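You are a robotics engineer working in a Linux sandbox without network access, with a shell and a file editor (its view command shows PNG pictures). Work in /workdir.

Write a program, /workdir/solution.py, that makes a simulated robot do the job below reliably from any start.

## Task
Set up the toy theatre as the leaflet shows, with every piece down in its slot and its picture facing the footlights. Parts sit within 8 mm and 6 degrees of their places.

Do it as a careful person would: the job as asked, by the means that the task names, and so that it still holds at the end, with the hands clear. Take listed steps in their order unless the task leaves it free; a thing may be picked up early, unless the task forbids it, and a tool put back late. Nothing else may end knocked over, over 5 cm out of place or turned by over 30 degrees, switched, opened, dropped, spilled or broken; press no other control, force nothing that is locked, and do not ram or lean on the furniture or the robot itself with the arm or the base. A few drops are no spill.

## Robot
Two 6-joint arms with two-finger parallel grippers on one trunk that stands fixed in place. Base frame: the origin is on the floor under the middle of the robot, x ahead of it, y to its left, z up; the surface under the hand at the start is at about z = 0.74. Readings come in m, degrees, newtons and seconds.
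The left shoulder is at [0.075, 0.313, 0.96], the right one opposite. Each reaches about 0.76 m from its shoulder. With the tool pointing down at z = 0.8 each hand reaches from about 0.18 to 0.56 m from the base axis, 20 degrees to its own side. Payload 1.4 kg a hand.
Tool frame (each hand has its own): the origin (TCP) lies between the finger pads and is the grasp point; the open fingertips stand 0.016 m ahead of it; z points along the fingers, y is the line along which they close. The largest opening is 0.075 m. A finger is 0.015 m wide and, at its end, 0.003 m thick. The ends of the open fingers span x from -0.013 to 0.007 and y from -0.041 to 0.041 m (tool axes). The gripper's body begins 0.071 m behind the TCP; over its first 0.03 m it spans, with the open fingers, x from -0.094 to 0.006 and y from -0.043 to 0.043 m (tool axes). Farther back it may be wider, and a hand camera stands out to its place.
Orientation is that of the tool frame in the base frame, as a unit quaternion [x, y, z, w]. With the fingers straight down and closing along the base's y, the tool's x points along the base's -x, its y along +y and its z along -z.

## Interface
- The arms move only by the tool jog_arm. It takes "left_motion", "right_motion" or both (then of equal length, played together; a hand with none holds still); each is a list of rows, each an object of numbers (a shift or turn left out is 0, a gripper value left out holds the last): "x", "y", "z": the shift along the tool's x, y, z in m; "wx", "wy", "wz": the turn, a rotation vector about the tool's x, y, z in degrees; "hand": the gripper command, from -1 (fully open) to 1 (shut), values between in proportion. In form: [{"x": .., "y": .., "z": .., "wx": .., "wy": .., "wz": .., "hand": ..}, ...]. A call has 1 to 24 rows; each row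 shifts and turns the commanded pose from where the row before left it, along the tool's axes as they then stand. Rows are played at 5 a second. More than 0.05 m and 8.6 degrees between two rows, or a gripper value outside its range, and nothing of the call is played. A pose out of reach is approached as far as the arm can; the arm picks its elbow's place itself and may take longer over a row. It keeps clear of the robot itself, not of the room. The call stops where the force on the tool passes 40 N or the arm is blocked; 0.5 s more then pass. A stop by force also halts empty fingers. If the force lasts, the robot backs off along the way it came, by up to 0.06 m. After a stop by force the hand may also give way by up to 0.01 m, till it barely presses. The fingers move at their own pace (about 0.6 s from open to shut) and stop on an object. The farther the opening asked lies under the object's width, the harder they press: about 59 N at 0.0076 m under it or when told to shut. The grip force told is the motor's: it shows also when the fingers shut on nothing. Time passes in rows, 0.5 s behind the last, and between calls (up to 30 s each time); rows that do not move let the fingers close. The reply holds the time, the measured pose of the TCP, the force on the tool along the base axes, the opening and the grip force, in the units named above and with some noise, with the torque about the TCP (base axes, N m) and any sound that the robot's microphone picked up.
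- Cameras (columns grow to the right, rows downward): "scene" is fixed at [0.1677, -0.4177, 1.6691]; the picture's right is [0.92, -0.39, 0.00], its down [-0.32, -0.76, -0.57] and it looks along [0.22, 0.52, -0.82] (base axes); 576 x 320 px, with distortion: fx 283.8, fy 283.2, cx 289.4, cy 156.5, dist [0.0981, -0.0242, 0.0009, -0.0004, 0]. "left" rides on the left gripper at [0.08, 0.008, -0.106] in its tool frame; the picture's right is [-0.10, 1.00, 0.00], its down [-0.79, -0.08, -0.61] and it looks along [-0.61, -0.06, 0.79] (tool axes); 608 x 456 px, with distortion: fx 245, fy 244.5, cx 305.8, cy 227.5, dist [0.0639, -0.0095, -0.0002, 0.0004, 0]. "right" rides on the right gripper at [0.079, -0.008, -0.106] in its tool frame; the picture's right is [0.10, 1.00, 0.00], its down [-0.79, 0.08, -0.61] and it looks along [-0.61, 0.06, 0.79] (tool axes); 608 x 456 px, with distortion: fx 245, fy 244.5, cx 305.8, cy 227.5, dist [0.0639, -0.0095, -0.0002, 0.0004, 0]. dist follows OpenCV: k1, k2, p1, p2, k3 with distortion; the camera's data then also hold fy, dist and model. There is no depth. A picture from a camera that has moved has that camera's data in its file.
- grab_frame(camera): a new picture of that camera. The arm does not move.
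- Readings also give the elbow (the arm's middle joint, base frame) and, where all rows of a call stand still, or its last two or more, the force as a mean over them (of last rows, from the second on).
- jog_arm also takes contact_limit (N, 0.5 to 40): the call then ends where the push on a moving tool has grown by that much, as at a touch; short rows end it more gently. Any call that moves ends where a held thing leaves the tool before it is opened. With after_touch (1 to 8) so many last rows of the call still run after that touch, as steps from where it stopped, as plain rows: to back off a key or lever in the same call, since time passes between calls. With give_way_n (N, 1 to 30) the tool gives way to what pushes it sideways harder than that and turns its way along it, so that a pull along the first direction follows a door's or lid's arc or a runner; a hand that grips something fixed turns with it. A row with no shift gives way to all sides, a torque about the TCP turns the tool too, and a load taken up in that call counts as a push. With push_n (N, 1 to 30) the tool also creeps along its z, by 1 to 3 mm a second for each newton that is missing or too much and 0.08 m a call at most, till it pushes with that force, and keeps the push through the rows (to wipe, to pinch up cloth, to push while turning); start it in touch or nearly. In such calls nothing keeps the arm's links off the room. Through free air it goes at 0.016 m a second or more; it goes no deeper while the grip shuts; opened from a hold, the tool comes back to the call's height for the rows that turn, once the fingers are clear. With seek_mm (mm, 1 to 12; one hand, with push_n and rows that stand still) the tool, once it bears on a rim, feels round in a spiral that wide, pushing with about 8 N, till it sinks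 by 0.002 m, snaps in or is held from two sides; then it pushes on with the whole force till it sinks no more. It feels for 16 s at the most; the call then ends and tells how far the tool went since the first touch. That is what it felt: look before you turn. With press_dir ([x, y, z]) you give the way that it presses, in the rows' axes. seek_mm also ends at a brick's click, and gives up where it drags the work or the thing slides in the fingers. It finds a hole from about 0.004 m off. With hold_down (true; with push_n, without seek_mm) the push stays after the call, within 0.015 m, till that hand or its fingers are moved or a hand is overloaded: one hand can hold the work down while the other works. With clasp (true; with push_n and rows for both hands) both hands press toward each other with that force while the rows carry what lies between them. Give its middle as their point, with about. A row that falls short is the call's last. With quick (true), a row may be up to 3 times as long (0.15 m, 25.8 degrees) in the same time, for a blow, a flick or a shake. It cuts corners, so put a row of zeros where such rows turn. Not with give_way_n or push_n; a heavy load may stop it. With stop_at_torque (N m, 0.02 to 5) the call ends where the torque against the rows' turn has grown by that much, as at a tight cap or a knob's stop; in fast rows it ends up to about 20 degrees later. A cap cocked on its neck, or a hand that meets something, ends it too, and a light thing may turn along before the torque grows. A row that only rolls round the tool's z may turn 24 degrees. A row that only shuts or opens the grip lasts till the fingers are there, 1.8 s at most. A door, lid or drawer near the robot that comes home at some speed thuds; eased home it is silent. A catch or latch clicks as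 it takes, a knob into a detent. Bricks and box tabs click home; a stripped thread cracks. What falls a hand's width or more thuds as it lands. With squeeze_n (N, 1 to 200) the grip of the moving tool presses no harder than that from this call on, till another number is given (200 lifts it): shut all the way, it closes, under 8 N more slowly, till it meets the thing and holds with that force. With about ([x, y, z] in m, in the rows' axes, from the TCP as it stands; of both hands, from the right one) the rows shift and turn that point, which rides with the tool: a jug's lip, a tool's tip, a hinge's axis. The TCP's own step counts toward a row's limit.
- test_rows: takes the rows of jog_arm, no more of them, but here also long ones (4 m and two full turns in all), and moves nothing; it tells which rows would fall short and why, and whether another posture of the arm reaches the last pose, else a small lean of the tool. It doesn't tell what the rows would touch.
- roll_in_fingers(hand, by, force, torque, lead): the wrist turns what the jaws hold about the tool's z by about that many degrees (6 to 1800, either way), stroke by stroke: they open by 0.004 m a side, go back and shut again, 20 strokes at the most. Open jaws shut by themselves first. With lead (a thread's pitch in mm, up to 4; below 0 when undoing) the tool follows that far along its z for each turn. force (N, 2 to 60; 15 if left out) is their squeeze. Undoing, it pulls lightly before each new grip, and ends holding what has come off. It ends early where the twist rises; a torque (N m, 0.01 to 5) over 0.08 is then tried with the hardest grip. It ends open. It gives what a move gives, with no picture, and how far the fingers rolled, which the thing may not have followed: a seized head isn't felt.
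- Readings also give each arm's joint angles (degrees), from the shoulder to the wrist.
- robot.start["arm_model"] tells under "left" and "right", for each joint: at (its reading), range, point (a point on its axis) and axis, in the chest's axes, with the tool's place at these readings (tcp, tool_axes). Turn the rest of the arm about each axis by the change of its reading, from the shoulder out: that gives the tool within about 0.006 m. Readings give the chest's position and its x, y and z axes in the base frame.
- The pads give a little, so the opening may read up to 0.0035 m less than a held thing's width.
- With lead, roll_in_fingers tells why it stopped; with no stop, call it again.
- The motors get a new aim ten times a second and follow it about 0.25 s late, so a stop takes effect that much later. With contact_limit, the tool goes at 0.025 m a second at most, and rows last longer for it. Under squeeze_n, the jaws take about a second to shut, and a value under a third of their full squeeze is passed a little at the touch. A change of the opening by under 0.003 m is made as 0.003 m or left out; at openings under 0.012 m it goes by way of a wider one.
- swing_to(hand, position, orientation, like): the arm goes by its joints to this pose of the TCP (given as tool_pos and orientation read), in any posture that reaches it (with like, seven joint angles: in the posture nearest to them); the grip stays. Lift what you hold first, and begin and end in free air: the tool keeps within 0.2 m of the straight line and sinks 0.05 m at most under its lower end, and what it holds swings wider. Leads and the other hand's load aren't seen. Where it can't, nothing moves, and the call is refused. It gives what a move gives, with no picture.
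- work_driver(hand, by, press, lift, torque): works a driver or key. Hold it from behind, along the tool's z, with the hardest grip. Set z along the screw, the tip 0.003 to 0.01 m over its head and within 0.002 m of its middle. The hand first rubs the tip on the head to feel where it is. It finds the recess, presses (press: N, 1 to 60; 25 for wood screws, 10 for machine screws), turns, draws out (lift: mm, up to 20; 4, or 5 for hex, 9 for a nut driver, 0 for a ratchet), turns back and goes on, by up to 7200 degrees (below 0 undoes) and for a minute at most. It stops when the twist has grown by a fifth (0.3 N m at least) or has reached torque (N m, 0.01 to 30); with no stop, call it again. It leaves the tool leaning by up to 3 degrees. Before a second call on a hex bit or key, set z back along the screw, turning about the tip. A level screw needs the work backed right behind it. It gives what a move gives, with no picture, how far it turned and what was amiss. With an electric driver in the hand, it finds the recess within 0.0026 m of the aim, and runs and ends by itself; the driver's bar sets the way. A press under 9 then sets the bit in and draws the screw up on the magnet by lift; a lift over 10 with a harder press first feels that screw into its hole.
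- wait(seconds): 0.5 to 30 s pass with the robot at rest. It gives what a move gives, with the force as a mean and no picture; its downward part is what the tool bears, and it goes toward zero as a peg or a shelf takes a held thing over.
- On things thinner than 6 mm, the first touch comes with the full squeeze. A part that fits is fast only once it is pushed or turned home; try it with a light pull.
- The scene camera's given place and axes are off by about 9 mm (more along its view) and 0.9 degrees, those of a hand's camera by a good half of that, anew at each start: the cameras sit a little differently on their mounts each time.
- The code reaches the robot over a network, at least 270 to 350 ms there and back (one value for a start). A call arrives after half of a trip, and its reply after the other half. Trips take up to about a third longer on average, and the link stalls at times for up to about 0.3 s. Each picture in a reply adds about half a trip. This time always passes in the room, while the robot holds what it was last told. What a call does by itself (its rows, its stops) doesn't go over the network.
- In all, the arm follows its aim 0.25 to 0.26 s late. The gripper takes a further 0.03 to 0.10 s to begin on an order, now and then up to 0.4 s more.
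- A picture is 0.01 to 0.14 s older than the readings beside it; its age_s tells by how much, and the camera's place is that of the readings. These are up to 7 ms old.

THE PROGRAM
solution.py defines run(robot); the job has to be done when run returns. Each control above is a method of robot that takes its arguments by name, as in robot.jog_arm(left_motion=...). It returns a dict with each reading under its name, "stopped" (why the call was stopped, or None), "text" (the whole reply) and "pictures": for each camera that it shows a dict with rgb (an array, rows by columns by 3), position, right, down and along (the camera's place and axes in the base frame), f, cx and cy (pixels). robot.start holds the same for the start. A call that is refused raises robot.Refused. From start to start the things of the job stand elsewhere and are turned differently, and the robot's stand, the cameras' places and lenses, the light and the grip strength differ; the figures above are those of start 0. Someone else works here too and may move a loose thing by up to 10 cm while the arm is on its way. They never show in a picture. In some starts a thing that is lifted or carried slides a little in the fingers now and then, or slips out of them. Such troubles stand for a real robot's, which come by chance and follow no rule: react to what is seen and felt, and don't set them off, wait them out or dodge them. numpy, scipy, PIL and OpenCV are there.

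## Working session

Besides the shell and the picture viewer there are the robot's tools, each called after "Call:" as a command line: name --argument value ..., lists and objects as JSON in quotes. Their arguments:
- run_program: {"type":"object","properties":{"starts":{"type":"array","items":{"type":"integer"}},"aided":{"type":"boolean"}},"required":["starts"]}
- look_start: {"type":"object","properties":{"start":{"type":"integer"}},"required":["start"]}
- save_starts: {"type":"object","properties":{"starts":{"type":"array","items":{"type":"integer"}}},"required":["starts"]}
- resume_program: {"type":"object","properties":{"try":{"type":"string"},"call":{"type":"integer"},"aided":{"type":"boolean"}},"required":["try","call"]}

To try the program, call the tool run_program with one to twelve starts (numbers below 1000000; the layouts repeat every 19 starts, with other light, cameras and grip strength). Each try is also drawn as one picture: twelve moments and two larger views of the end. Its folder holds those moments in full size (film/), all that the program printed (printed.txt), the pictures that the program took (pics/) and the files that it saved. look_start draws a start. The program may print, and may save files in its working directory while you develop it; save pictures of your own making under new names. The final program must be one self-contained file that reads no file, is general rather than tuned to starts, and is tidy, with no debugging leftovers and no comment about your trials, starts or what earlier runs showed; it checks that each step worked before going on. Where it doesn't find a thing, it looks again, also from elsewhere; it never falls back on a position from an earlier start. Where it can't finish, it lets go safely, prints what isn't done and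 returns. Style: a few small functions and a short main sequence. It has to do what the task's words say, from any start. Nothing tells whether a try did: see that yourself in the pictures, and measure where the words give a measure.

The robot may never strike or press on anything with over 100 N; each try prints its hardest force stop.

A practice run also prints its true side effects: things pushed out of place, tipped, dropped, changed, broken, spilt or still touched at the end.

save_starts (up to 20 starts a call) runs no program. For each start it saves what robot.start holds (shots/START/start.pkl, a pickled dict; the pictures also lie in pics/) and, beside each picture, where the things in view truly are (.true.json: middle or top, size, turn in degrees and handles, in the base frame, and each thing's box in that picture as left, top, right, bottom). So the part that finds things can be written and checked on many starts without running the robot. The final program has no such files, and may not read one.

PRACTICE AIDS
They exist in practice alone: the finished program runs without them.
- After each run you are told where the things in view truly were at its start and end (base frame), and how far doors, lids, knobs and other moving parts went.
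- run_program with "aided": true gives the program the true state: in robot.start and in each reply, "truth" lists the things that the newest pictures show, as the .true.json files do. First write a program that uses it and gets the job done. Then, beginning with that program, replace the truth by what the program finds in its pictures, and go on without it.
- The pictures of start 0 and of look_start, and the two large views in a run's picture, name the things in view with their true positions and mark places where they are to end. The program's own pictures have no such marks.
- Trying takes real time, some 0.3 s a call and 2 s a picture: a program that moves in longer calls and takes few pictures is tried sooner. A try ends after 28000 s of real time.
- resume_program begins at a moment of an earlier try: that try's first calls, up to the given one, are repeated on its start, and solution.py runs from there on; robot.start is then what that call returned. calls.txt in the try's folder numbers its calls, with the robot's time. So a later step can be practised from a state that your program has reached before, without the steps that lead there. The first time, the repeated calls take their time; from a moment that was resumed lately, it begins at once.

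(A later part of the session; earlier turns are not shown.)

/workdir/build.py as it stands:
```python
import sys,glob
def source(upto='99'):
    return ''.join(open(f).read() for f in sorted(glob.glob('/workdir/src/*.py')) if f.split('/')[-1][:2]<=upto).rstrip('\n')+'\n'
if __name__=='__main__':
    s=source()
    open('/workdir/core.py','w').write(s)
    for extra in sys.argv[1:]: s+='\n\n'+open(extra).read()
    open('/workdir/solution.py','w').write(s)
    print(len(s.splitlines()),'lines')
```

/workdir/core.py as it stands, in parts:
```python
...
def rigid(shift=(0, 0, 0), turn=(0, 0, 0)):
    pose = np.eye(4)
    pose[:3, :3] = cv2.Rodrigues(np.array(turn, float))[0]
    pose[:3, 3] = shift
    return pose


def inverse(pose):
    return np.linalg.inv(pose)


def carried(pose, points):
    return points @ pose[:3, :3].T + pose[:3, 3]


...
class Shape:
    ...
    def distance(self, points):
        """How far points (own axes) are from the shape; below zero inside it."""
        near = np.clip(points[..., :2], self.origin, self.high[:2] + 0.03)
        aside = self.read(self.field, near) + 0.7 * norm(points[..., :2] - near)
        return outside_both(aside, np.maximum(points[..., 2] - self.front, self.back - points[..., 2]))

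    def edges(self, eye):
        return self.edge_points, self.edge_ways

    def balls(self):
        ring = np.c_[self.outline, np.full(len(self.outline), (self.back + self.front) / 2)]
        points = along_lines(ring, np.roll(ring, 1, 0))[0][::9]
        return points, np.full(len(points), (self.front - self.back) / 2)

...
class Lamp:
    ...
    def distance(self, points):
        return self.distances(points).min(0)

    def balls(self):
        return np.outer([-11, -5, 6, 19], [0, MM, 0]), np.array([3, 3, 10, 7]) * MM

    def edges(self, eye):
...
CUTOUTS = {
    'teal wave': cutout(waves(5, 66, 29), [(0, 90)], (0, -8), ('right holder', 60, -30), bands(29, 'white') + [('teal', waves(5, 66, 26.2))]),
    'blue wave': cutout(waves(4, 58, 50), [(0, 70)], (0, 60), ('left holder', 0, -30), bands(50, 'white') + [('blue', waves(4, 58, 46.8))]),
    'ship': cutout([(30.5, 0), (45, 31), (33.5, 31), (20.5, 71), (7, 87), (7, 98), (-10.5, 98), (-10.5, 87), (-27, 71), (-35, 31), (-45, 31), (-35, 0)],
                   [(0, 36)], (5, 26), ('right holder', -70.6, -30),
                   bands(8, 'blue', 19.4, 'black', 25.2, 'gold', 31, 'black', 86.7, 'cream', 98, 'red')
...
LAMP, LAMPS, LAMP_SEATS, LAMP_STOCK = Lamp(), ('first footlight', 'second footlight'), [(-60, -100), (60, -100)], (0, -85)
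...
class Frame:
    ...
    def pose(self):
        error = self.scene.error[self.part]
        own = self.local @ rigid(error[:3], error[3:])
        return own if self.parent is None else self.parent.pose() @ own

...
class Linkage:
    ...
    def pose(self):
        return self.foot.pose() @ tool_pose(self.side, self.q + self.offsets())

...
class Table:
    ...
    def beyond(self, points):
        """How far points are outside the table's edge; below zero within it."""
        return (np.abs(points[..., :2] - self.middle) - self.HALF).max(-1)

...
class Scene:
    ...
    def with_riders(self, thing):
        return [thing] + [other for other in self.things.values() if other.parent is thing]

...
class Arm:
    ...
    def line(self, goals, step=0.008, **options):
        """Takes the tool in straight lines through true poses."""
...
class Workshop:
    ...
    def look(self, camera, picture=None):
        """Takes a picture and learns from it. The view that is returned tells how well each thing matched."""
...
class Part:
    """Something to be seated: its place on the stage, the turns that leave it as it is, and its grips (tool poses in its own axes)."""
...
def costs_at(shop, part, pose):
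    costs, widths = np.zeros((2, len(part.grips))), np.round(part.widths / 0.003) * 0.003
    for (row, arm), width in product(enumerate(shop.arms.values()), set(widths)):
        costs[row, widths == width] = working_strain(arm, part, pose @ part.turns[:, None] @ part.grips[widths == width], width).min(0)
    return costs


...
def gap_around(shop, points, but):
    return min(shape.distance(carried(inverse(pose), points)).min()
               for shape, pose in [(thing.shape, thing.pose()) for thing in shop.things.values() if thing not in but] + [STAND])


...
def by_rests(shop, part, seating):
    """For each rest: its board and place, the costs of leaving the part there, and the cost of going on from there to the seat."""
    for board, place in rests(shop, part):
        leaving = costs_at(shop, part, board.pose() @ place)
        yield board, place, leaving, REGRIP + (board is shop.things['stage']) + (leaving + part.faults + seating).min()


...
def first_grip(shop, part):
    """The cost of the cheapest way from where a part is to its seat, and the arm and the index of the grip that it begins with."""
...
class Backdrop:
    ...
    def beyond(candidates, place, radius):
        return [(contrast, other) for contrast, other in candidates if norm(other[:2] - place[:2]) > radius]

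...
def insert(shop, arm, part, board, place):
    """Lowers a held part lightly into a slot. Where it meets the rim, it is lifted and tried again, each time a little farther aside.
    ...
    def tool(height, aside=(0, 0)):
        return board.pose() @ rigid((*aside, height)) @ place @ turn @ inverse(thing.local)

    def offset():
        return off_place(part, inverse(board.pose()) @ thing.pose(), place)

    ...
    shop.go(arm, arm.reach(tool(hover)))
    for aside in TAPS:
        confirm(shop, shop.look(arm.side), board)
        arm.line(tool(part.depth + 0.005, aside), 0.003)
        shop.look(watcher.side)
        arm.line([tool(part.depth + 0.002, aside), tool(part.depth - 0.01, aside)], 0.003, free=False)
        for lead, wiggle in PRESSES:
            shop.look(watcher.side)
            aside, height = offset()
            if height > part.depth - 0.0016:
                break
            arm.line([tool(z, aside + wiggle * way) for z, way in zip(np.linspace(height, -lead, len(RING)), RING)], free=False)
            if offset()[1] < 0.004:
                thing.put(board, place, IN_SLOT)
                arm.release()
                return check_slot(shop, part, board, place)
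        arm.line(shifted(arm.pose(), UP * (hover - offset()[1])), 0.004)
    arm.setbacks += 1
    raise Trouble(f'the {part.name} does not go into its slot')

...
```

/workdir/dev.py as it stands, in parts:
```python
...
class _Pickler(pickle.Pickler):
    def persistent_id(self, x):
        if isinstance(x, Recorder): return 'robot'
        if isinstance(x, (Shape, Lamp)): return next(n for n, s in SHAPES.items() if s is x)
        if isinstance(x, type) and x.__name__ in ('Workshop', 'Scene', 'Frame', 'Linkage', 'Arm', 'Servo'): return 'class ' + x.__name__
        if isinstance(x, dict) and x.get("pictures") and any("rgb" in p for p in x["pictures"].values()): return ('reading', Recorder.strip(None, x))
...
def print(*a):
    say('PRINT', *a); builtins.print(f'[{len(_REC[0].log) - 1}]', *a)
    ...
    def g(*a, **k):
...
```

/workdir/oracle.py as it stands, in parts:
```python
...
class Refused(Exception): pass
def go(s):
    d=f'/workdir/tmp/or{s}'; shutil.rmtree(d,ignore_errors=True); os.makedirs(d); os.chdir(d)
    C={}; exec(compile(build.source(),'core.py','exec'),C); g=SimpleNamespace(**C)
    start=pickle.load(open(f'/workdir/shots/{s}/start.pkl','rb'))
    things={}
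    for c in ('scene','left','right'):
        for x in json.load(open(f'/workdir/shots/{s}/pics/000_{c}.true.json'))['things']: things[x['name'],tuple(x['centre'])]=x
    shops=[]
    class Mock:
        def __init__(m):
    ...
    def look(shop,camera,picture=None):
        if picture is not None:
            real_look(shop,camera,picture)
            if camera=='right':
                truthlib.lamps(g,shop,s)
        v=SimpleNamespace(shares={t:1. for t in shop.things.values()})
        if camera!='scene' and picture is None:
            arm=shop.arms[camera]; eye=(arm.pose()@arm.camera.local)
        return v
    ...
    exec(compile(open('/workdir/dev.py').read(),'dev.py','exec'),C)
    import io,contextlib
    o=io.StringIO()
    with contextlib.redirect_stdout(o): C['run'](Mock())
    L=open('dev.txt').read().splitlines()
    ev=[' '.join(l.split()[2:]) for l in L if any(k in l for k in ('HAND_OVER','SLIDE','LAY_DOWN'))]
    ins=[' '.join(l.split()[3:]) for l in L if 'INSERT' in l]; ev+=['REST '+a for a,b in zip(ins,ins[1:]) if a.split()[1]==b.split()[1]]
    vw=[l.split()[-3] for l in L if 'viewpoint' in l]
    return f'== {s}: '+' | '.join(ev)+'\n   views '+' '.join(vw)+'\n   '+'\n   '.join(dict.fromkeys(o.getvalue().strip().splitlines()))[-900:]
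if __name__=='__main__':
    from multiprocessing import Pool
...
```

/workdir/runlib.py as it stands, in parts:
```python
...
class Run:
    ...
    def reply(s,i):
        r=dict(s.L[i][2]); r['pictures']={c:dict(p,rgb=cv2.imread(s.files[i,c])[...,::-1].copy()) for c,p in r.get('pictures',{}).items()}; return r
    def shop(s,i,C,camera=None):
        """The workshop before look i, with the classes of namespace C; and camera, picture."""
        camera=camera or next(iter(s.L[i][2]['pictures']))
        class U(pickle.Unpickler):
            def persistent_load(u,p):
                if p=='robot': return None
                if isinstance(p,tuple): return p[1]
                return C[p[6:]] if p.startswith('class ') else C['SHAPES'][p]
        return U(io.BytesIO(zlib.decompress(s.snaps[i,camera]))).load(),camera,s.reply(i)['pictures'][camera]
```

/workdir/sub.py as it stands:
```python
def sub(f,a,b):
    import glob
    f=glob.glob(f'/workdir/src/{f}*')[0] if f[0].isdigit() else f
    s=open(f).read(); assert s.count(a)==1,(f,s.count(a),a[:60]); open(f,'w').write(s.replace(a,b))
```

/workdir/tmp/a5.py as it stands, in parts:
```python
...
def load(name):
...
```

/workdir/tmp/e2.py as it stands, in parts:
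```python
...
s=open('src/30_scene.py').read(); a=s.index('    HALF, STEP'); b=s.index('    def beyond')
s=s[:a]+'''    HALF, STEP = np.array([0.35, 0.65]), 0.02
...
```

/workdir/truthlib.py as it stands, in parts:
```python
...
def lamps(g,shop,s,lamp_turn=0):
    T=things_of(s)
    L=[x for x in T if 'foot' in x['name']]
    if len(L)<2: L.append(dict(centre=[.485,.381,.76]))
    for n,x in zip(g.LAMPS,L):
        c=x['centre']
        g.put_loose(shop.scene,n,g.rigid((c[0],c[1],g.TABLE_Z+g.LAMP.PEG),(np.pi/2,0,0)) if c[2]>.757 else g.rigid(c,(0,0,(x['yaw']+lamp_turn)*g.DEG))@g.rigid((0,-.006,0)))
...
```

```bash
cd /workdir && python3 - <<'E'
from sub import sub
sub('90','''            aside, height = offset()
            if height > part.depth - 0.0016:
                break
            arm.line([tool(z, aside + wiggle * way)''','''            mouth, height = offset()
            if height > part.depth - 0.0016:
                break
            arm.line([tool(z, mouth + wiggle * way)''')
sub('runlib.py',"        return U(io.BytesIO(zlib.decompress(s.snaps[i,camera]))).load(),camera,s.reply(i)['pictures'][camera]",
"""        shop=U(io.BytesIO(zlib.decompress(s.snaps[i,camera]))).load()
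        if not hasattr(shop,'table'):
            import numpy as np
            shop.table=shop.scene.table=C['Table'](); shop.seen=np.zeros(len(shop.table.GRID),bool); del shop.__dict__['unseen']
            for a in shop.arms.values(): a.setbacks=0
        return shop,camera,s.reply(i)['pictures'][camera]""")
sub('dev.py',"'Arm', 'Servo')","'Arm', 'Servo', 'Table')")
E
python3 build.py dev.py; cat > tmp/g1.py <<'E'
import sys; sys.path.insert(0,'/workdir')
import core, numpy as np, cv2, time
np.set_printoptions(precision=2,suppress=True,linewidth=200)
from core import *
from runlib import Run
R=Run('015_start34'); shop,cam,pic=R.shop(86,vars(core)); shop.look(cam,pic)
part=Part(LAMPS[1],LAMP_SEATS[0]); t=shop.things[part.name]; print(t.pose())
c=costs_at(shop,part,t.pose()); print(np.flatnonzero(np.isfinite(c[0])),c[0][np.isfinite(c[0])],np.isfinite(c[1]).sum())
print(first_grip(shop,part))
E
python3 tmp/g1.py; python3 tmp/st.py 015_start34 60 86 88 122
```

```text
2328 lines
[[-0.06  1.   -0.    0.19]
 [-1.   -0.06 -0.    0.42]
 [-0.    0.    1.    0.75]
 [ 0.    0.    0.    1.  ]]
[21] [4.75] 0
(np.float64(42.34515816983948), <core.Arm object at 0x7f3350f552b0>, np.int64(21))
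60 left [0.186 0.429 0.928] {'first footlight': array([0.583, 0.042, 0.754])}
86 left [0.122 0.426 0.901] {'first footlight': array([0.304, 0.101, 0.788]), 'second footlight': array([0.191, 0.421, 0.749])}
88 left [0.19  0.514 0.91 ] {'first footlight': array([0.304, 0.101, 0.788])}
122 left [0.094 0.452 0.881] {'first footlight': array([0.305, 0.103, 0.788]), 'second footlight': array([0.192, 0.425, 0.749])}
```

View /workdir/tmp/m.jpg

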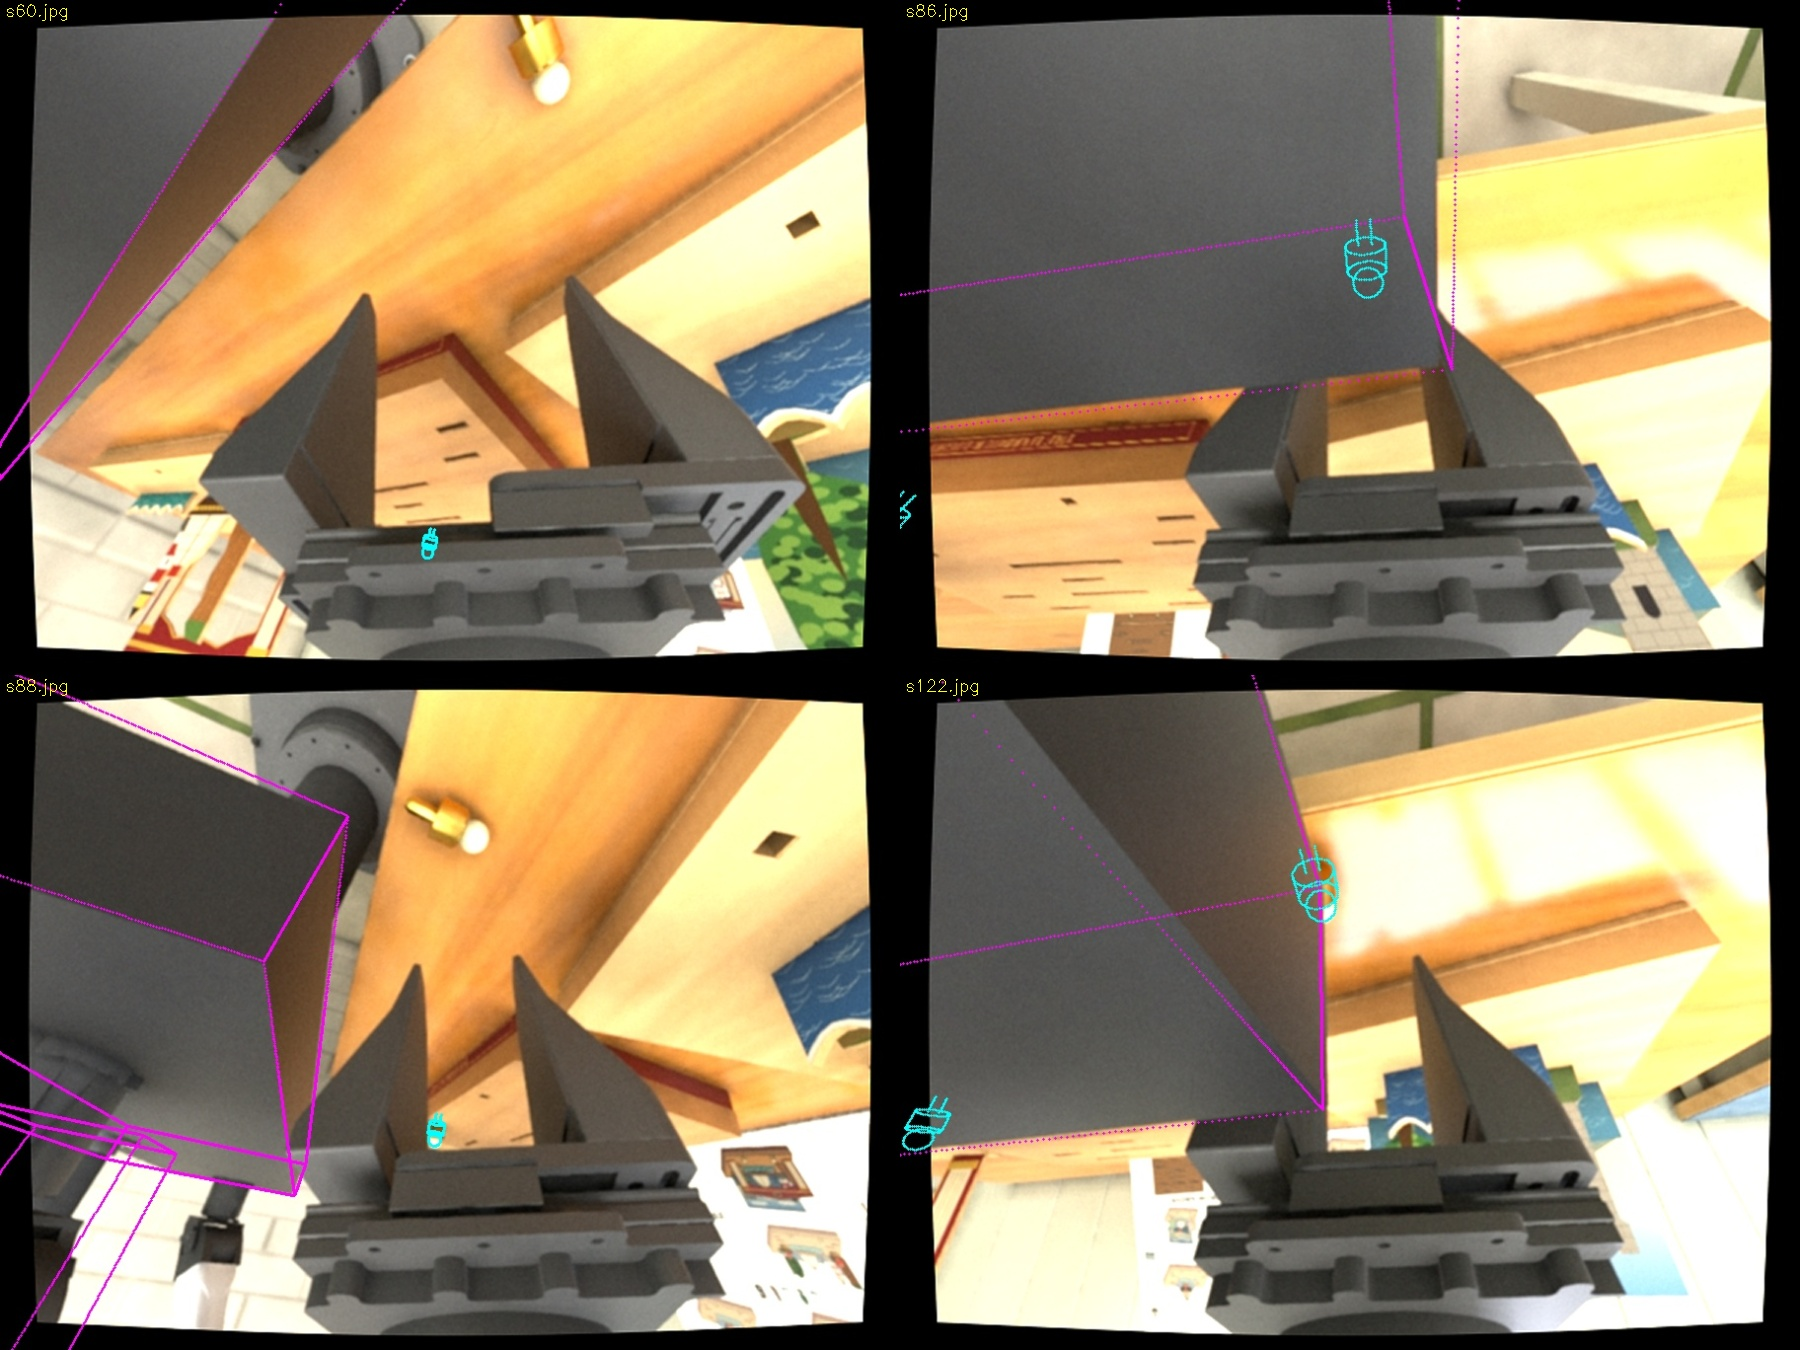

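```bash
cd /workdir && python3 - <<'E'
from sub import sub
sub('oracle.py',"def go(s):\n    d=f'/workdir/tmp/or{s}';","def go(S):\n    s=S%100; d=f'/workdir/tmp/or{S}';")
sub('oracle.py',"                truthlib.lamps(g,shop,s)\n","                truthlib.lamps(g,shop,s)\n                if S>=100: NOTE.append(truthlib.disturb(g,shop,S))\n")
sub('oracle.py',"    W=[0]\n","    W=[0]; NOTE=[]\n")
sub('oracle.py',"return f'== {s}: '+","return f'== {S} {NOTE}: '+")
sub('oracle.py',"+'\\n   views '+' '.join(vw)+","+")
open('truthlib.py','a').write('''
def disturb(g,shop,seed,names=None):
    """Someone moves a board (seed 1xx, 2xx, 3xx) or a lamp (4xx...) by up to 10 cm."""
    r=np.random.default_rng(seed); names=names or (['left holder','right holder','stage']+list(g.LAMPS))[seed//100-1:seed//100]
    t=shop.things[r.choice(names)]; old=t.local
    for _ in range(300):
        a=r.uniform(0,2*np.pi); d=r.uniform(.05,.1); turn=r.uniform(-20,20)
        t.local=g.rigid(old[:3,3]+d*np.array([np.cos(a),np.sin(a),0]),(0,0,turn*g.DEG))@g.rigid(-old[:3,3])@old
        moving=shop.scene.with_riders(t)
        P=g.carried(t.pose(),t.shape.balls()[0] if t.shape is g.LAMP else t.shape.edges(None)[0][::5])
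        if g.gap_around(shop,P,moving)>(.012 if t.shape is g.LAMP else .004) and shop.table.beyond(P).max()<-.01 and all(t.shape.distance(g.carried(g.inverse(t.pose()),o.pose()[:3,3]))>.012 for o in shop.things.values() if o not in moving):
            if t.name in shop.homes: shop.homes[t.name]=t.pose()
            return t.name,np.round(t.pose()[:2,3]-old[:2,3],3).tolist(),round(turn)
    t.local=old
''')
E
(nice python3 oracle.py $(seq 0 18) $(seq 100 118) $(seq 200 218) $(seq 300 318) > tmp/or_all.txt 2>&1 &) ; echo started
```

```text
started
```

Call:
run_program --starts '[34,24]'

```text
start 34: the program ran to its end; ended at 154 s after 50 calls; force stops 0; side effects: none; picture: runs/016_start34/film.png
truly, at the start (base frame, m): theatre stage middle [0.409, 0.156, 0.764], turned -93.0 degrees; blue wave cutout middle [0.36, 0.489, 0.786], turned -78.0 degrees; ship cutout middle [0.356, -0.113, 0.81], turned -103.0 degrees; teal wave cutout middle [0.327, -0.239, 0.775], turned -103.0 degrees; lighthouse cutout middle [0.385, -0.252, 0.829], turned -103.0 degrees; castle cutout middle [0.406, 0.56, 0.826], turned -78.0 degrees; tree cutout middle [0.431, 0.443, 0.834], turned -78.0 degrees; cliff cutout middle [0.413, -0.135, 0.832], turned -103.0 degrees; sky backdrop middle [0.478, 0.514, 0.841], turned -78.0 degrees; theatre arch middle [0.457, -0.207, 0.858], turned -103.0 degrees; brass footlight middle [0.236, 0.507, 0.749], turned 108.0 degrees; brass footlight middle [0.585, 0.043, 0.76], turned 34.0 degrees; scenery holder middle [0.37, -0.187, 0.756], turned -103.0 degrees; scenery holder middle [0.39, 0.495, 0.756], turned -78.0 degrees
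truly, at the end (base frame, m): theatre stage middle [0.409, 0.156, 0.764], turned -93.0 degrees; blue wave cutout middle [0.36, 0.489, 0.786], turned -78.0 degrees; ship cutout middle [0.356, -0.113, 0.81], turned -103.0 degrees; teal wave cutout middle [0.327, -0.239, 0.775], turned -103.0 degrees; lighthouse cutout middle [0.385, -0.252, 0.829], turned -103.0 degrees; castle cutout middle [0.406, 0.56, 0.826], turned -78.0 degrees; tree cutout middle [0.431, 0.443, 0.834], turned -78.0 degrees; cliff cutout middle [0.413, -0.135, 0.832], turned -103.0 degrees; sky backdrop middle [0.478, 0.514, 0.841], turned -78.0 degrees; theatre arch middle [0.457, -0.207, 0.858], turned -103.0 degrees; brass footlight middle [0.22, 0.515, 0.749], turned 64.0 degrees; scenery holder middle [0.39, 0.495, 0.756], turned -78.0 degrees; scenery holder middle [0.37, -0.187, 0.756], turned -103.0 degrees
[28] first footlight: the hands have no place to meet
[29] first footlight: the hands have no place to meet
[30] first footlight: the hands have no place to meet
[31] first footlight: the hands have no place to meet
[32] first footlight: the hands have no place to meet
[33] first footlight: the hands have no place to meet
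[34] first footlight: the hands have no place to meet
[35] first footlight: the hands have no place to meet
[36] first footlight: the hands have no place to meet
[37] first footlight: the hands have no place to meet
[38] first footlight: the hands have no place to meet
[39] first footlight: the hands have no place to meet
[40] first footlight: the hands have no place to meet
[41] first footlight: the hands have no place to meet
[42] first footlight: the hands have no place to meet
[50] Not done: first footlight, second footlight, teal wave, blue wave, ship, castle, lighthouse, tree, cliff, sky, arch
calls 51 robot 154 real 229 cpu 69

start 24: the program ran to its end; ended at 1186 s after 444 calls; force stops 0; side effects: none; picture: runs/016_start24/film.png
truly, at the start (base frame, m): theatre stage middle [0.425, 0.0, 0.764], turned -85.0 degrees; blue wave cutout middle [0.339, 0.327, 0.786], turned -78.0 degrees; ship cutout middle [0.311, -0.29, 0.81], turned -80.0 degrees; teal wave cutout middle [0.334, -0.417, 0.775], turned -80.0 degrees; lighthouse cutout middle [0.393, -0.406, 0.829], turned -80.0 degrees; castle cutout middle [0.385, 0.398, 0.826], turned -78.0 degrees; tree cutout middle [0.41, 0.281, 0.834], turned -78.0 degrees; cliff cutout middle [0.372, -0.288, 0.832], turned -80.0 degrees; sky backdrop middle [0.456, 0.352, 0.841], turned -78.0 degrees; theatre arch middle [0.441, -0.336, 0.858], turned -80.0 degrees; brass footlight middle [0.248, -0.161, 0.76], turned 13.0 degrees; scenery holder middle [0.368, 0.333, 0.756], turned -78.0 degrees; scenery holder middle [0.353, -0.353, 0.756], turned -80.0 degrees
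truly, at the end (base frame, m): theatre stage middle [0.425, 0.0, 0.764], turned -85.0 degrees; blue wave cutout middle [0.485, 0.005, 0.802], turned -85.0 degrees; ship cutout middle [0.452, -0.003, 0.826], turned -85.0 degrees; teal wave cutout middle [0.417, 0.0, 0.791], turned -85.0 degrees; lighthouse cutout middle [0.478, 0.093, 0.845], turned -85.0 degrees; castle cutout middle [0.493, -0.083, 0.842], turned -85.0 degrees; tree cutout middle [0.398, -0.103, 0.85], turned -85.0 degrees; cliff cutout middle [0.381, 0.097, 0.848], turned -85.0 degrees; sky backdrop middle [0.518, 0.009, 0.857], turned -85.0 degrees; theatre arch middle [0.35, -0.006, 0.874], turned -85.0 degrees; brass footlight middle [0.32, 0.051, 0.794], turned 81.0 degrees; brass footlight middle [0.331, -0.069, 0.794], turned -95.0 degrees; scenery holder middle [0.334, 0.321, 0.756], turned -67.0 degrees; scenery holder middle [0.353, -0.353, 0.756], turned -80.0 degrees
[62] first footlight: the second footlight was not found
[444] The theatre is set up.
calls 445 robot 1186 real 1644 cpu 294
```

```bash
cd /workdir; cut -c1-200 runs/016_start34/dev.txt | grep -v "no place to meet" | sed -n 9,70p; cat tmp/or_all.txt | cut -c1-260 | grep -v "theatre is set up\|^   calls" | head -120
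```

```text
[13 42s] look right right h:0.95 stage:1.00 left ho:0.79 leaflet:1.00 
[14 45s] FIND_LAMP  first footlight
[16 48s] look left left ho:0.98 stage:1.00 
[16 48s]   search_lamp  first footlight  -> True cpu 2.1
[16 48s] FIND_LAMP  second footlight
[19 59s] look left right h:0.91 stage:0.98 leaflet:0.74 
[19 59s]   search_lamp  second footlight  -> True cpu 1.7
[19 59s]   first_grip  first footlight -> (29.5 left 24) cpu 3.6
[19 59s]   first_grip  second footlight -> (5.56 right 9) cpu 0.4
[19 59s]   first_grip  first footlight -> (29.4 left 24) cpu 1.5
[19 59s]   first_grip  second footlight -> (5.55 right 9) cpu 0.3
[19 59s]   first_grip  first footlight -> (29.4 left 24) cpu 1.4
[19 59s]   first_grip  second footlight -> (5.55 right 9) cpu 0.3
[19 59s]   first_grip  first footlight -> (29.4 left 24) cpu 1.5
[19 59s] TAKE  first footlight
[19 59s]   first_grip  first footlight -> (29.4 left 24) cpu 1.5
[19 59s]   grip [-10.   7.   0.] z [ 1. -0.  0.] y [0. 0. 1.]
[19 59s] GRASP  left first footlight 24 [0. 0. 0.]
[23 85s] look left left ho:0.99 stage:0.93 first f:0.89 
[25 87s] look left left ho:1.00 stage:0.98 first f:0.94 
[26 90s]   line left miss [-2.  -1.7  0.6] [ 0.3  0.3 -0.2] F [-0.4, 0.0, 1.3]
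[27 92s]   got [ 2.2  9.5 10.  90.   0.3  0.3] gap 0.0166
[27 92s] HOLD left first footlight [-0.  9.  9.]
[28 94s]   line left miss [ 0.7 -0.   1.1] [-0.2 -0.2  0.2] F [-1.3, 0.0, -1.6]
[28 94s] HAND_OVER  left first footlight 34
[29 97s] HAND_OVER  left first footlight 36
[30 100s] HAND_OVER  left first footlight 34
[31 103s] HAND_OVER  left first footlight 36
[32 106s] HAND_OVER  left first footlight 34
[33 109s] HAND_OVER  left first footlight 36
[34 113s] HAND_OVER  left first footlight 34
[35 116s] HAND_OVER  left first footlight 36
[36 119s] HAND_OVER  left first footlight 34
[37 122s] HAND_OVER  left first footlight 36
[38 125s] HAND_OVER  left first footlight 34
[39 128s] HAND_OVER  left first footlight 36
[40 131s] HAND_OVER  left first footlight 34
[41 134s] HAND_OVER  left first footlight 36
[42 137s] HAND_OVER  left first footlight 34
[43 140s] FINISH  
[43 140s] LAY_DOWN  left first footlight [226. 515. 750.]
[45 143s] look left left ho:1.00 stage:1.00 first f:0.94  grip[-1.  -0.1 -0.4  0.   0.1 -0.4]
[46 146s]   line left miss [-0.1 -2.6 -1.7] [ 0.7 -0.  -0.2] F [-0.6, 1.1, 1.1]
[48 150s]   line left miss [1.3 0.2 1. ] [-0.2  0.  -0.3] F [-0.9, 0.4, -3.3]
[50 154s] PRINT Not done: first footlight, second footlight, teal wave, blue wave, ship, castle, lighthouse, tree, cliff, sky, arch
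== 0 []: REST right lighthouse right holder [-71. -30. 0.] | REST right cliff right holder [-71. -30. 0.] | REST right arch right holder [ 0. 90. 0.]
== 1 []: HAND_OVER left sky 19 | REST left castle stage [-100. -36. 0.] | REST right lighthouse right holder [-71. -30. 0.] | REST left tree stage [-100. -36. 0.]
== 2 []: SLIDE right holder [ 428. -373. 772.] right teal wave 113 | HAND_OVER right sky 432 | REST left castle stage [-100. -36. 0.]
== 3 []: SLIDE right holder [ 415. -200. 772.] right ship 274 | SLIDE left holder [509. 416. 772.] left blue wave 57 | HAND_OVER left castle 568 | HAND_OVER right castle 454 | HAND_OVER left sky 441 | REST right lighthouse right holder [-71. -30. 0.] | REST le
== 4 []: SLIDE right holder [ 427. -302. 772.] right ship 345 | REST right teal wave stage [ 0. -8. 0.] | REST left castle stage [-100. -36. 0.] | REST right lighthouse right holder [-71. -30. 0.] | REST left sky left holder [ 0. 90. 0.]
== 5 []: SLIDE left holder [343. 350. 772.] left blue wave 445 | REST left castle stage [-100. -36. 0.] | REST right lighthouse stage [100. -36. 0.]
== 6 []: SLIDE right holder [ 433. -359. 772.] right ship 345 | HAND_OVER right teal wave 207 | REST left castle stage [-100. -36. 0.] | REST right lighthouse stage [-100. -36. 0.] | REST right lighthouse stage [-100. -36. 0.]
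   [150] lighthouse: no free way for the left arm
== 7 []: REST left castle left holder [-60. 30. 0.] | REST left castle left holder [-60. 30. 0.] | REST left castle left holder [-60. 30. 0.] | REST left castle left holder [-60. 30. 0.] | REST left castle left holder [-60. 30. 0.] | REST left castle left hold
   [199] Not done: castle, lighthouse, tree, cliff, sky, arch
== 8 []: HAND_OVER left arch 36 | REST right second footlight right holder [ 0. -85. 0.] | REST right lighthouse right holder [-71. -30. 0.] | REST right cliff right holder [-71. -30. 0.]
== 9 []: REST left castle stage [-100. -36. 0.] | REST right lighthouse stage [100. -36. 0.] | REST left sky left holder [ 0. 90. 0.]
== 10 []: SLIDE left holder [417. 414. 772.] left blue wave 95 | HAND_OVER left sky 432
== 11 []: 
== 12 []: REST right lighthouse stage [100. -36. 0.] | REST left sky left holder [ 0. 90. 0.]
== 13 []: REST left castle left holder [-60. 30. 0.] | REST right lighthouse right holder [-71. -30. 0.]
== 14 []: SLIDE left holder [457. 395. 772.] left blue wave 140 | SLIDE right holder [ 391. -276. 772.] right ship 324 | REST right lighthouse right holder [-71. -30. 0.] | REST right cliff right holder [-71. -30. 0.] | REST right arch right holder [ 0. 90. 0.
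== 15 []: HAND_OVER left first footlight 33 | HAND_OVER left sky 35 | REST right lighthouse right holder [-71. -30. 0.]
== 16 []: HAND_OVER left sky 34 | REST right lighthouse stage [100. -36. 0.]
== 17 []: SLIDE left holder [461. 359. 772.] left blue wave 57 | HAND_OVER left sky 32 | REST left castle stage [-100. -36. 0.] | REST right lighthouse stage [-100. -36. 0.]
== 18 []: SLIDE right holder [ 411. -238. 772.] right ship 274 | REST left castle right holder [-71. -30. 0.] | REST right lighthouse stage [100. -36. 0.]
== 100 [('left holder', [0.095, 0.026], 4)]: SLIDE left holder [484. 521. 772.] left blue wave 140 | REST right lighthouse right holder [-71. -30. 0.] | REST right cliff right holder [-71. -30. 0.] | REST right arch right holder [ 0. 90. 0.]
== 101 [('left holder', [0.064, -0.024], 11)]: HAND_OVER left sky 283 | HAND_OVER right sky 357 | HAND_OVER right sky 357 | HAND_OVER right sky 357 | HAND_OVER right sky 357 | HAND_OVER right sky 357 | HAND_OVER right sky 357 | HAND_OVER right sky 357 | HAND_O
   [212] sky: the hands have no place to meet
   [213] sky: the hands have no place to meet
   [214] sky: the hands have no place to meet
   [215] sky: the hands have no place to meet
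   [216] sky: the hands have no place to meet
   [217] sky: the hands have no place to meet
   [218] sky: the hands have no place to meet
   [219] sky: the hands have no place to meet
   [230] sky: the hands have no place to meet
   [231] sky: the hands have no place to meet
   [232] sky: the hands have no place to meet
   [233] sky: the hands have no place to meet
   [234] sky: the hands have no place to meet
   [245] Not done: sky, arch
== 102 [('left holder', [0.042, 0.067], 13)]: SLIDE left holder [460. 321. 772.] left blue wave 417 | SLIDE right holder [ 428. -373. 772.] right teal wave 113 | REST left castle stage [-100. -36. 0.]
== 103 [('left holder', [-0.023, 0.057], -13)]: SLIDE right holder [ 415. -200. 772.] right ship 274 | HAND_OVER left castle 568 | HAND_OVER right castle 454 | HAND_OVER left sky 441 | REST left blue wave left holder [ 0. -30. 0.] | REST right lighthouse right
== 104 [('left holder', [0.048, 0.049], 10)]: SLIDE right holder [ 427. -302. 772.] right ship 345 | REST right teal wave stage [ 0. -8. 0.] | REST left castle stage [-100. -36. 0.] | REST right lighthouse stage [100. -36. 0.] | REST left sky left holder [ 0. 
== 105 [('left holder', [-0.07, -0.003], -12)]: REST left castle stage [-100. -36. 0.] | REST right lighthouse right holder [-71. -30. 0.]
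== 106 [('left holder', [0.052, -0.006], -15)]: SLIDE right holder [ 433. -359. 772.] right ship 345 | HAND_OVER right teal wave 206 | REST left castle stage [100. -36. 0.] | REST right lighthouse stage [-100. -36. 0.] | REST right lighthouse stage [-100. -36.
   [149] lighthouse: no free way for the left arm
== 107 [('left holder', [0.053, 0.014], 9)]: SLIDE left holder [507. 300. 772.] left blue wave 280 | HAND_OVER left blue wave 25 | HAND_OVER right sky 442 | HAND_OVER right arch 510 | REST left castle stage [100. -36. 0.] | REST right lighthouse right holder [
== 108 [('left holder', [-0.037, 0.05], -17)]: HAND_OVER left arch 36 | REST right second footlight right holder [ 0. -85. 0.] | REST left castle stage [88. 60. 0.] | REST right lighthouse right holder [-71. -30. 0.] | REST right cliff right holder [-71. -30. 
   [113] castle: no free way for the right arm
== 109 [('left holder', [-0.039, 0.07], -12)]: REST left castle stage [-100. -36. 0.] | REST right lighthouse stage [100. -36. 0.] | REST left sky left holder [ 0. 90. 0.]
== 110 [('left holder', [0.077, 0.036], -16)]: SLIDE left holder [522. 457. 772.] left blue wave 95 | HAND_OVER left sky 430 | REST left castle right holder [-71. -30. 0.] | REST left tree right holder [-71. -30. 0.]
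== 111 [('left holder', [0.033, 0.048], 0)]: 
== 112 [('left holder', [0.069, 0.062], 12)]: HAND_OVER left sky 33 | REST left castle stage [-100. -36. 0.] | REST right lighthouse stage [100. -36. 0.]
== 113 [('left holder', [0.052, 0.025], -14)]: REST left castle stage [100. -36. 0.] | REST right lighthouse right holder [-71. -30. 0.] | REST left sky left holder [ 0. 90. 0.]
```

View /workdir/runs/016_start24/film.png

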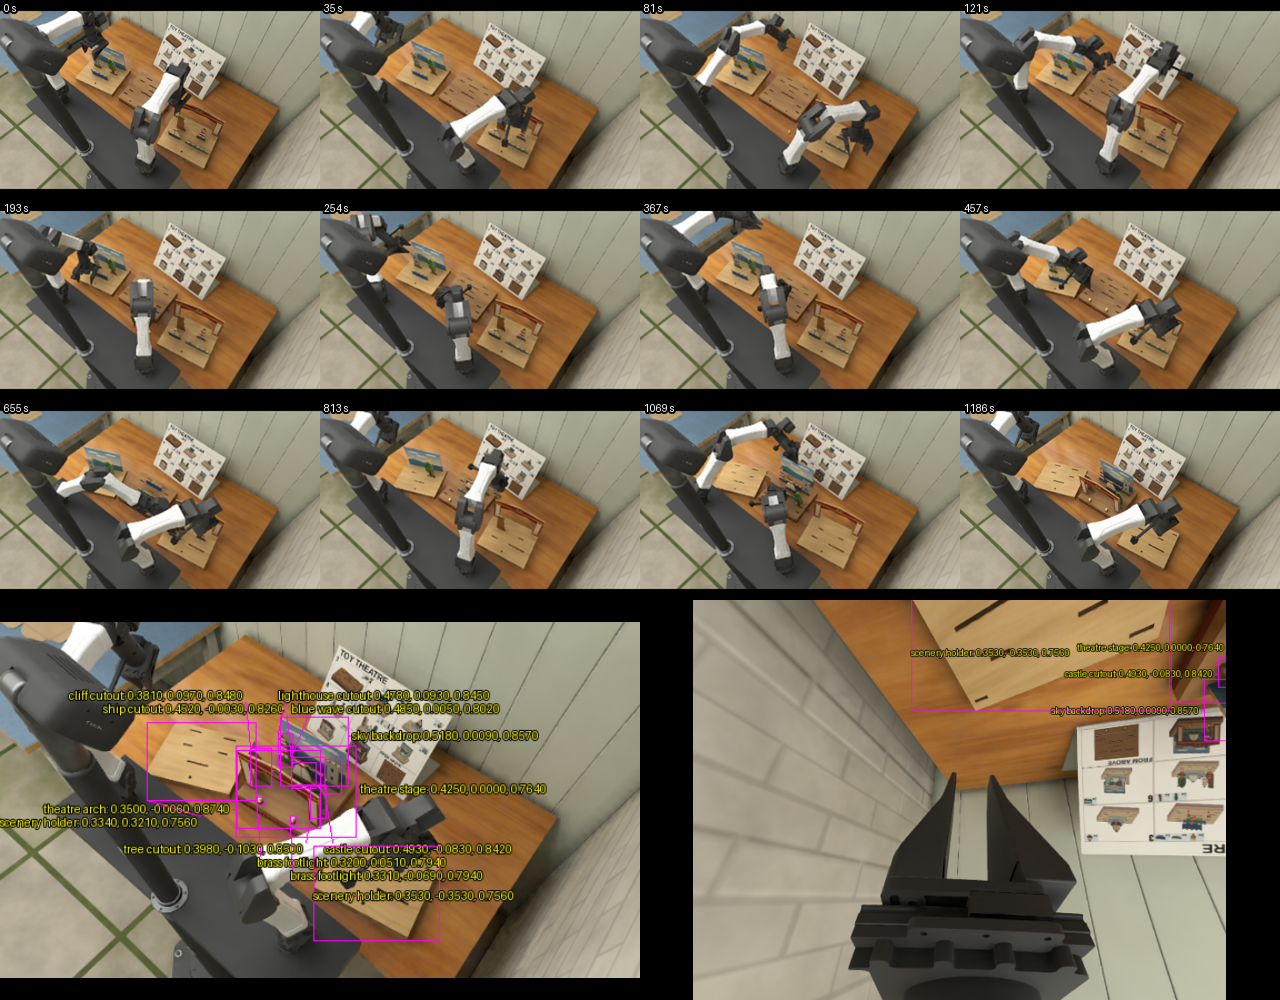

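```bash
cd /workdir && grep -v "look\|line\|viewpoint\|off_place" tmp/or7/dev.txt | cut -c1-170 | grep -A22 -m1 "castle"; echo; grep -v "look\|line\|viewpoint\|off_place" tmp/or101/dev.txt | cut -c1-170 | grep -A14 -m1 "TAKE  sky"; grep -c "^==" tmp/or_all.txt; grep -v "look\|  line\|viewpoint\|off_place" runs/016_start24/dev.txt | cut -c1-150 | sed -n 1,45p
```

```text
[87 232s] TAKE  castle
[87 232s]   first_grip  castle -> (26.1 left 235) cpu 15.0
[87 232s]   grip [  4. 124.   0.] z [-0.34 -0.94  0.  ] y [-0. -0. -1.]
[87 232s] GRASP  left castle 235 [0. 0. 0.]
[93 247s]   got [-0.  0. -0.  0.  0.  0.] gap 0.004
[93 247s] HOLD left castle [  4. 124.   0.]
[94 250s] INSERT  left castle left holder [-60.  30.   0.]
[103 272s] CHECK_SLOT  castle left holder [-60.  30.   0.]
[103 272s] TAKE  castle
[103 272s]   first_grip  castle -> (25.9 left 235) cpu 1.1
[103 272s]   grip [  4. 124.   0.] z [-0.34 -0.94  0.  ] y [-0. -0. -1.]
[103 272s] GRASP  left castle 235 [0. 0. 0.]
[108 280s]   got [-0.  0. -0.  0. -0.  0.] gap 0.004
[108 280s] HOLD left castle [  4. 124.   0.]
[109 282s] INSERT  left castle left holder [-60.  30.   0.]
[117 299s] CHECK_SLOT  castle left holder [-60.  30.   0.]
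[117 299s] TAKE  castle
[117 299s]   first_grip  castle -> (25.9 left 235) cpu 1.2
[117 299s]   grip [  4. 124.   0.] z [-0.34 -0.94  0.  ] y [-0. -0. -1.]
[117 299s] GRASP  left castle 235 [0. 0. 0.]
[122 306s]   got [-0.  0. -0.  0. -0.  0.] gap 0.004
[122 306s] HOLD left castle [  4. 124.   0.]
[123 309s] INSERT  left castle left holder [-60.  30.   0.]

[195 541s] TAKE  sky
[195 541s]   first_grip  sky -> (29.3 left 81) cpu 6.9
[195 541s]   grip [ 52. 152.   0.] z [-0.77 -0.64  0.  ] y [-0. -0. -1.]
[195 541s] GRASP  left sky 81 [0. 0. 0.]
[200 553s]   got [ 0.  0. -0.  0.  0.  0.] gap 0.004
[200 553s] HOLD left sky [ 52. 152.   0.]
[201 556s] HAND_OVER  left sky 283
[205 574s]   grip [-48. 148.   0.] z [ 0.17 -0.98  0.  ] y [-0. -0. -1.]
[205 574s] GRASP  right sky 283 [0. 0. 0.]
[210 586s]   got [0. 0. 0. 0. 0. 0.] gap 0.004
[210 586s] HOLD right sky [-48. 148.   0.]
[212 589s] HAND_OVER  right sky 357
[212 589s] PRINT sky: the hands have no place to meet
[213 590s] HAND_OVER  right sky 357
[213 590s] PRINT sky: the hands have no place to meet
33
[14 39s] FIND_LAMP  first footlight
[16 45s]   search_lamp  first footlight  -> True cpu 3.0
[16 45s] FIND_LAMP  second footlight
[26 81s]   search_lamp  second footlight  -> False cpu 2.8
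[33 110s]   search_lamp  second footlight  -> False cpu 0.0
[35 113s]   search_lamp  second footlight  -> False cpu 0.0
[38 123s]   search_lamp  second footlight  -> False cpu 2.7
[40 129s]   search_lamp  second footlight  -> False cpu 0.0
[43 138s]   search_lamp  second footlight  -> False cpu 4.9
[46 152s]   search_lamp  second footlight  -> False cpu 0.0
[48 157s]   search_lamp  second footlight  -> False cpu 0.0
[52 172s]   search_lamp  second footlight  -> False cpu 0.0
[55 182s]   search_lamp  second footlight  -> False cpu 0.0
[57 187s]   search_lamp  second footlight  -> False cpu 1.7
[59 193s]   search_lamp  second footlight  -> False cpu 0.0
[60 193s]   search_lamp  second footlight  -> False cpu 0.0
[62 201s]   search_lamp  second footlight  -> False cpu 0.0
[62 201s] PRINT first footlight: the second footlight was not found
[62 201s] FIND_LAMP  second footlight
[64 206s]   search_lamp  second footlight  -> False cpu 0.0
[69 220s]   search_lamp  second footlight  -> True cpu 3.7
[69 220s]   first_grip  first footlight -> (3.64 right 4) cpu 0.6
[69 220s]   first_grip  second footlight -> (inf left 0) cpu 0.4
[69 220s]   first_grip  first footlight -> (3.53 right 4) cpu 0.5
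[69 220s]   first_grip  second footlight -> (inf left 0) cpu 0.4
[69 220s]   first_grip  first footlight -> (3.53 right 4) cpu 0.5
[69 220s]   first_grip  second footlight -> (inf left 0) cpu 0.4
[69 220s]   first_grip  first footlight -> (3.53 right 4) cpu 0.6
[69 220s] TAKE  first footlight
[69 220s]   first_grip  first footlight -> (3.53 right 4) cpu 0.5
[69 220s]   grip [ 0. 20.  0.] z [ 0. -1.  0.] y [0. 0. 1.]
[69 220s] GRASP  right first footlight 4 [0. 0. 0.]
[76 241s]   got [ -0.8   1.    2.6  -0.3   0.1 130. ] gap 0.0164
[76 241s] HOLD right first footlight [-1. 17.  1.]
[77 244s] HAND_OVER  right first footlight 47
[80 260s]   grip [ -8. -17.   0.] z [0.77 0.64 0.  ] y [0. 0. 1.]
[80 260s] GRASP  left first footlight 47 [0. 0. 0.]
[87 273s]   got [ -9.5   5.6  10.7 107.1   0.1  90.1] gap 0.0053
[87 273s] HOLD left first footlight [  7. -17.   6.]
[89 277s] HAND_OVER  left first footlight 4
[92 288s]   grip [ 0. 20.  0.] z [ 0. -1.  0.] y [0. 0. 1.]
[92 288s] GRASP  right first footlight 4 [0. 0. 0.]
[99 301s]   got [ -0.8   1.    1.   -0.   -0.  -50. ] gap 0.0162
[99 301s] HOLD right first footlight [-1. 19.  1.]
[101 304s] INSERT  right first footlight stage [  60. -100.    0.]
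```

```bash
cd /workdir && pkill -f oracle.py; python3 - <<'E'
from sub import sub
sub('runlib.py',"camera=camera or next(iter(s.L[i][2]['pictures']))","camera=camera or next(c for n,c in s.snaps if n==i)")
sub('runlib.py',"return shop,camera,s.reply(i)['pictures'][camera]","return shop,camera,s.reply(i).get('pictures',{}).get(camera)")
E
cat > tmp/g2.py <<'E'
import sys; sys.path.insert(0,'/workdir')
import core, numpy as np, cv2, time
np.set_printoptions(precision=2,suppress=True,linewidth=200)
from core import *
from runlib import Run
R=Run('/workdir/tmp/or7'); print([k for k in R.snaps if 95<k[0]<112])
shop,cam,pic=R.shop([k for k in R.snaps if k[0]>=104][0][0],vars(core))
part=Part('castle',CUTOUTS['castle'].seat); t=shop.things['castle']; print(t.local)
seating=costs_at(shop,part,shop.things['stage'].pose()@part.seat); taking=costs_at(shop,part,t.pose())
def show(n,c):
    for a in (0,1):
        o=[i for i in np.argsort(c[a]+part.faults)[:400] if np.isfinite(c[a,i])]
        print(n,a,len(o),[(int(np.round(np.degrees(np.arctan2(part.grips[i,0,2],-part.grips[i,1,2])))),int(part.grips[i,2,1]),round(float(c[a,i]),1)) for i in o[:8]])
show('seat',seating); show('take',taking); print((seating+taking).min())
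for b,p,l,r in by_rests(shop,part,seating): print(b.name,p[:3,3]*1000,p[0,0],l.min(1),r,l[0,235])
print(len(part.grips),[ (n,len(Part(n,(0,0)).grips)) for n in CUTOUTS])
E
python3 tmp/g2.py
```

```text
[(96, 'left'), (98, 'right'), (99, 'left'), (100, 'right'), (101, 'right'), (104, 'right'), (106, 'left'), (107, 'left'), (111, 'left')]
[[ 1.    0.    0.   -0.06]
 [ 0.    0.   -1.    0.03]
 [ 0.    1.    0.    0.  ]
 [ 0.    0.    0.    1.  ]]
seat 0 2 [(0, 0, 15.3), (180, 0, 15.3)]
seat 1 26 [(-40, 1, 1.2), (-40, 1, 1.3), (-50, 1, 1.7), (-40, 1, 1.7), (-50, 1, 1.7), (-30, 1, 1.8), (-40, 1, 1.9), (-50, 1, 2.0)]
take 0 59 [(-30, 1, 1.4), (-20, 1, 1.6), (-20, 1, 1.7), (-20, 1, 1.6), (-30, 1, 1.6), (-10, -1, 1.9), (-20, 1, 1.7), (-30, 1, 1.9)]
take 1 0 []
28.11269684513342
right holder [-70.6 -30.    0. ] 1.0 [1.31 0.55] 9.355422281269966 inf
right holder [-70.6 -30.    0. ] -1.0 [1.31 0.55] 7.922275425807704 inf
left holder [-60.  30.   0.] 1.0 [1.44  inf] 40.765881026349405 2.0230317073855044
left holder [-60.  30.   0.] -1.0 [1.44  inf] inf inf
stage [100. -36.   0.] 1.0 [0.53 0.68] 40.39628009564171 inf
stage [100. -36.   0.] -1.0 [0.5  0.68] 11.99575216697901 inf
stage [-100.  -36.    0.] 1.0 [0.48 0.43] 8.236558385817258 inf
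stage [-100.  -36.    0.] -1.0 [0.48 0.43] inf 3.487834289582698
stage [-60.  96.   0.] 1.0 [2.43 1.14] 11.97305106667968 inf
stage [-60.  96.   0.] -1.0 [2.43 1.14] inf inf
stage [60. 96.  0.] 1.0 [ 2.18 12.46] 39.98698407982371 inf
stage [60. 96.  0.] -1.0 [ 2.18 12.46] inf inf
660 [('teal wave', 332), ('blue wave', 615), ('ship', 556), ('castle', 660), ('lighthouse', 480), ('tree', 668), ('cliff', 636), ('sky', 510), ('arch', 806)]
```

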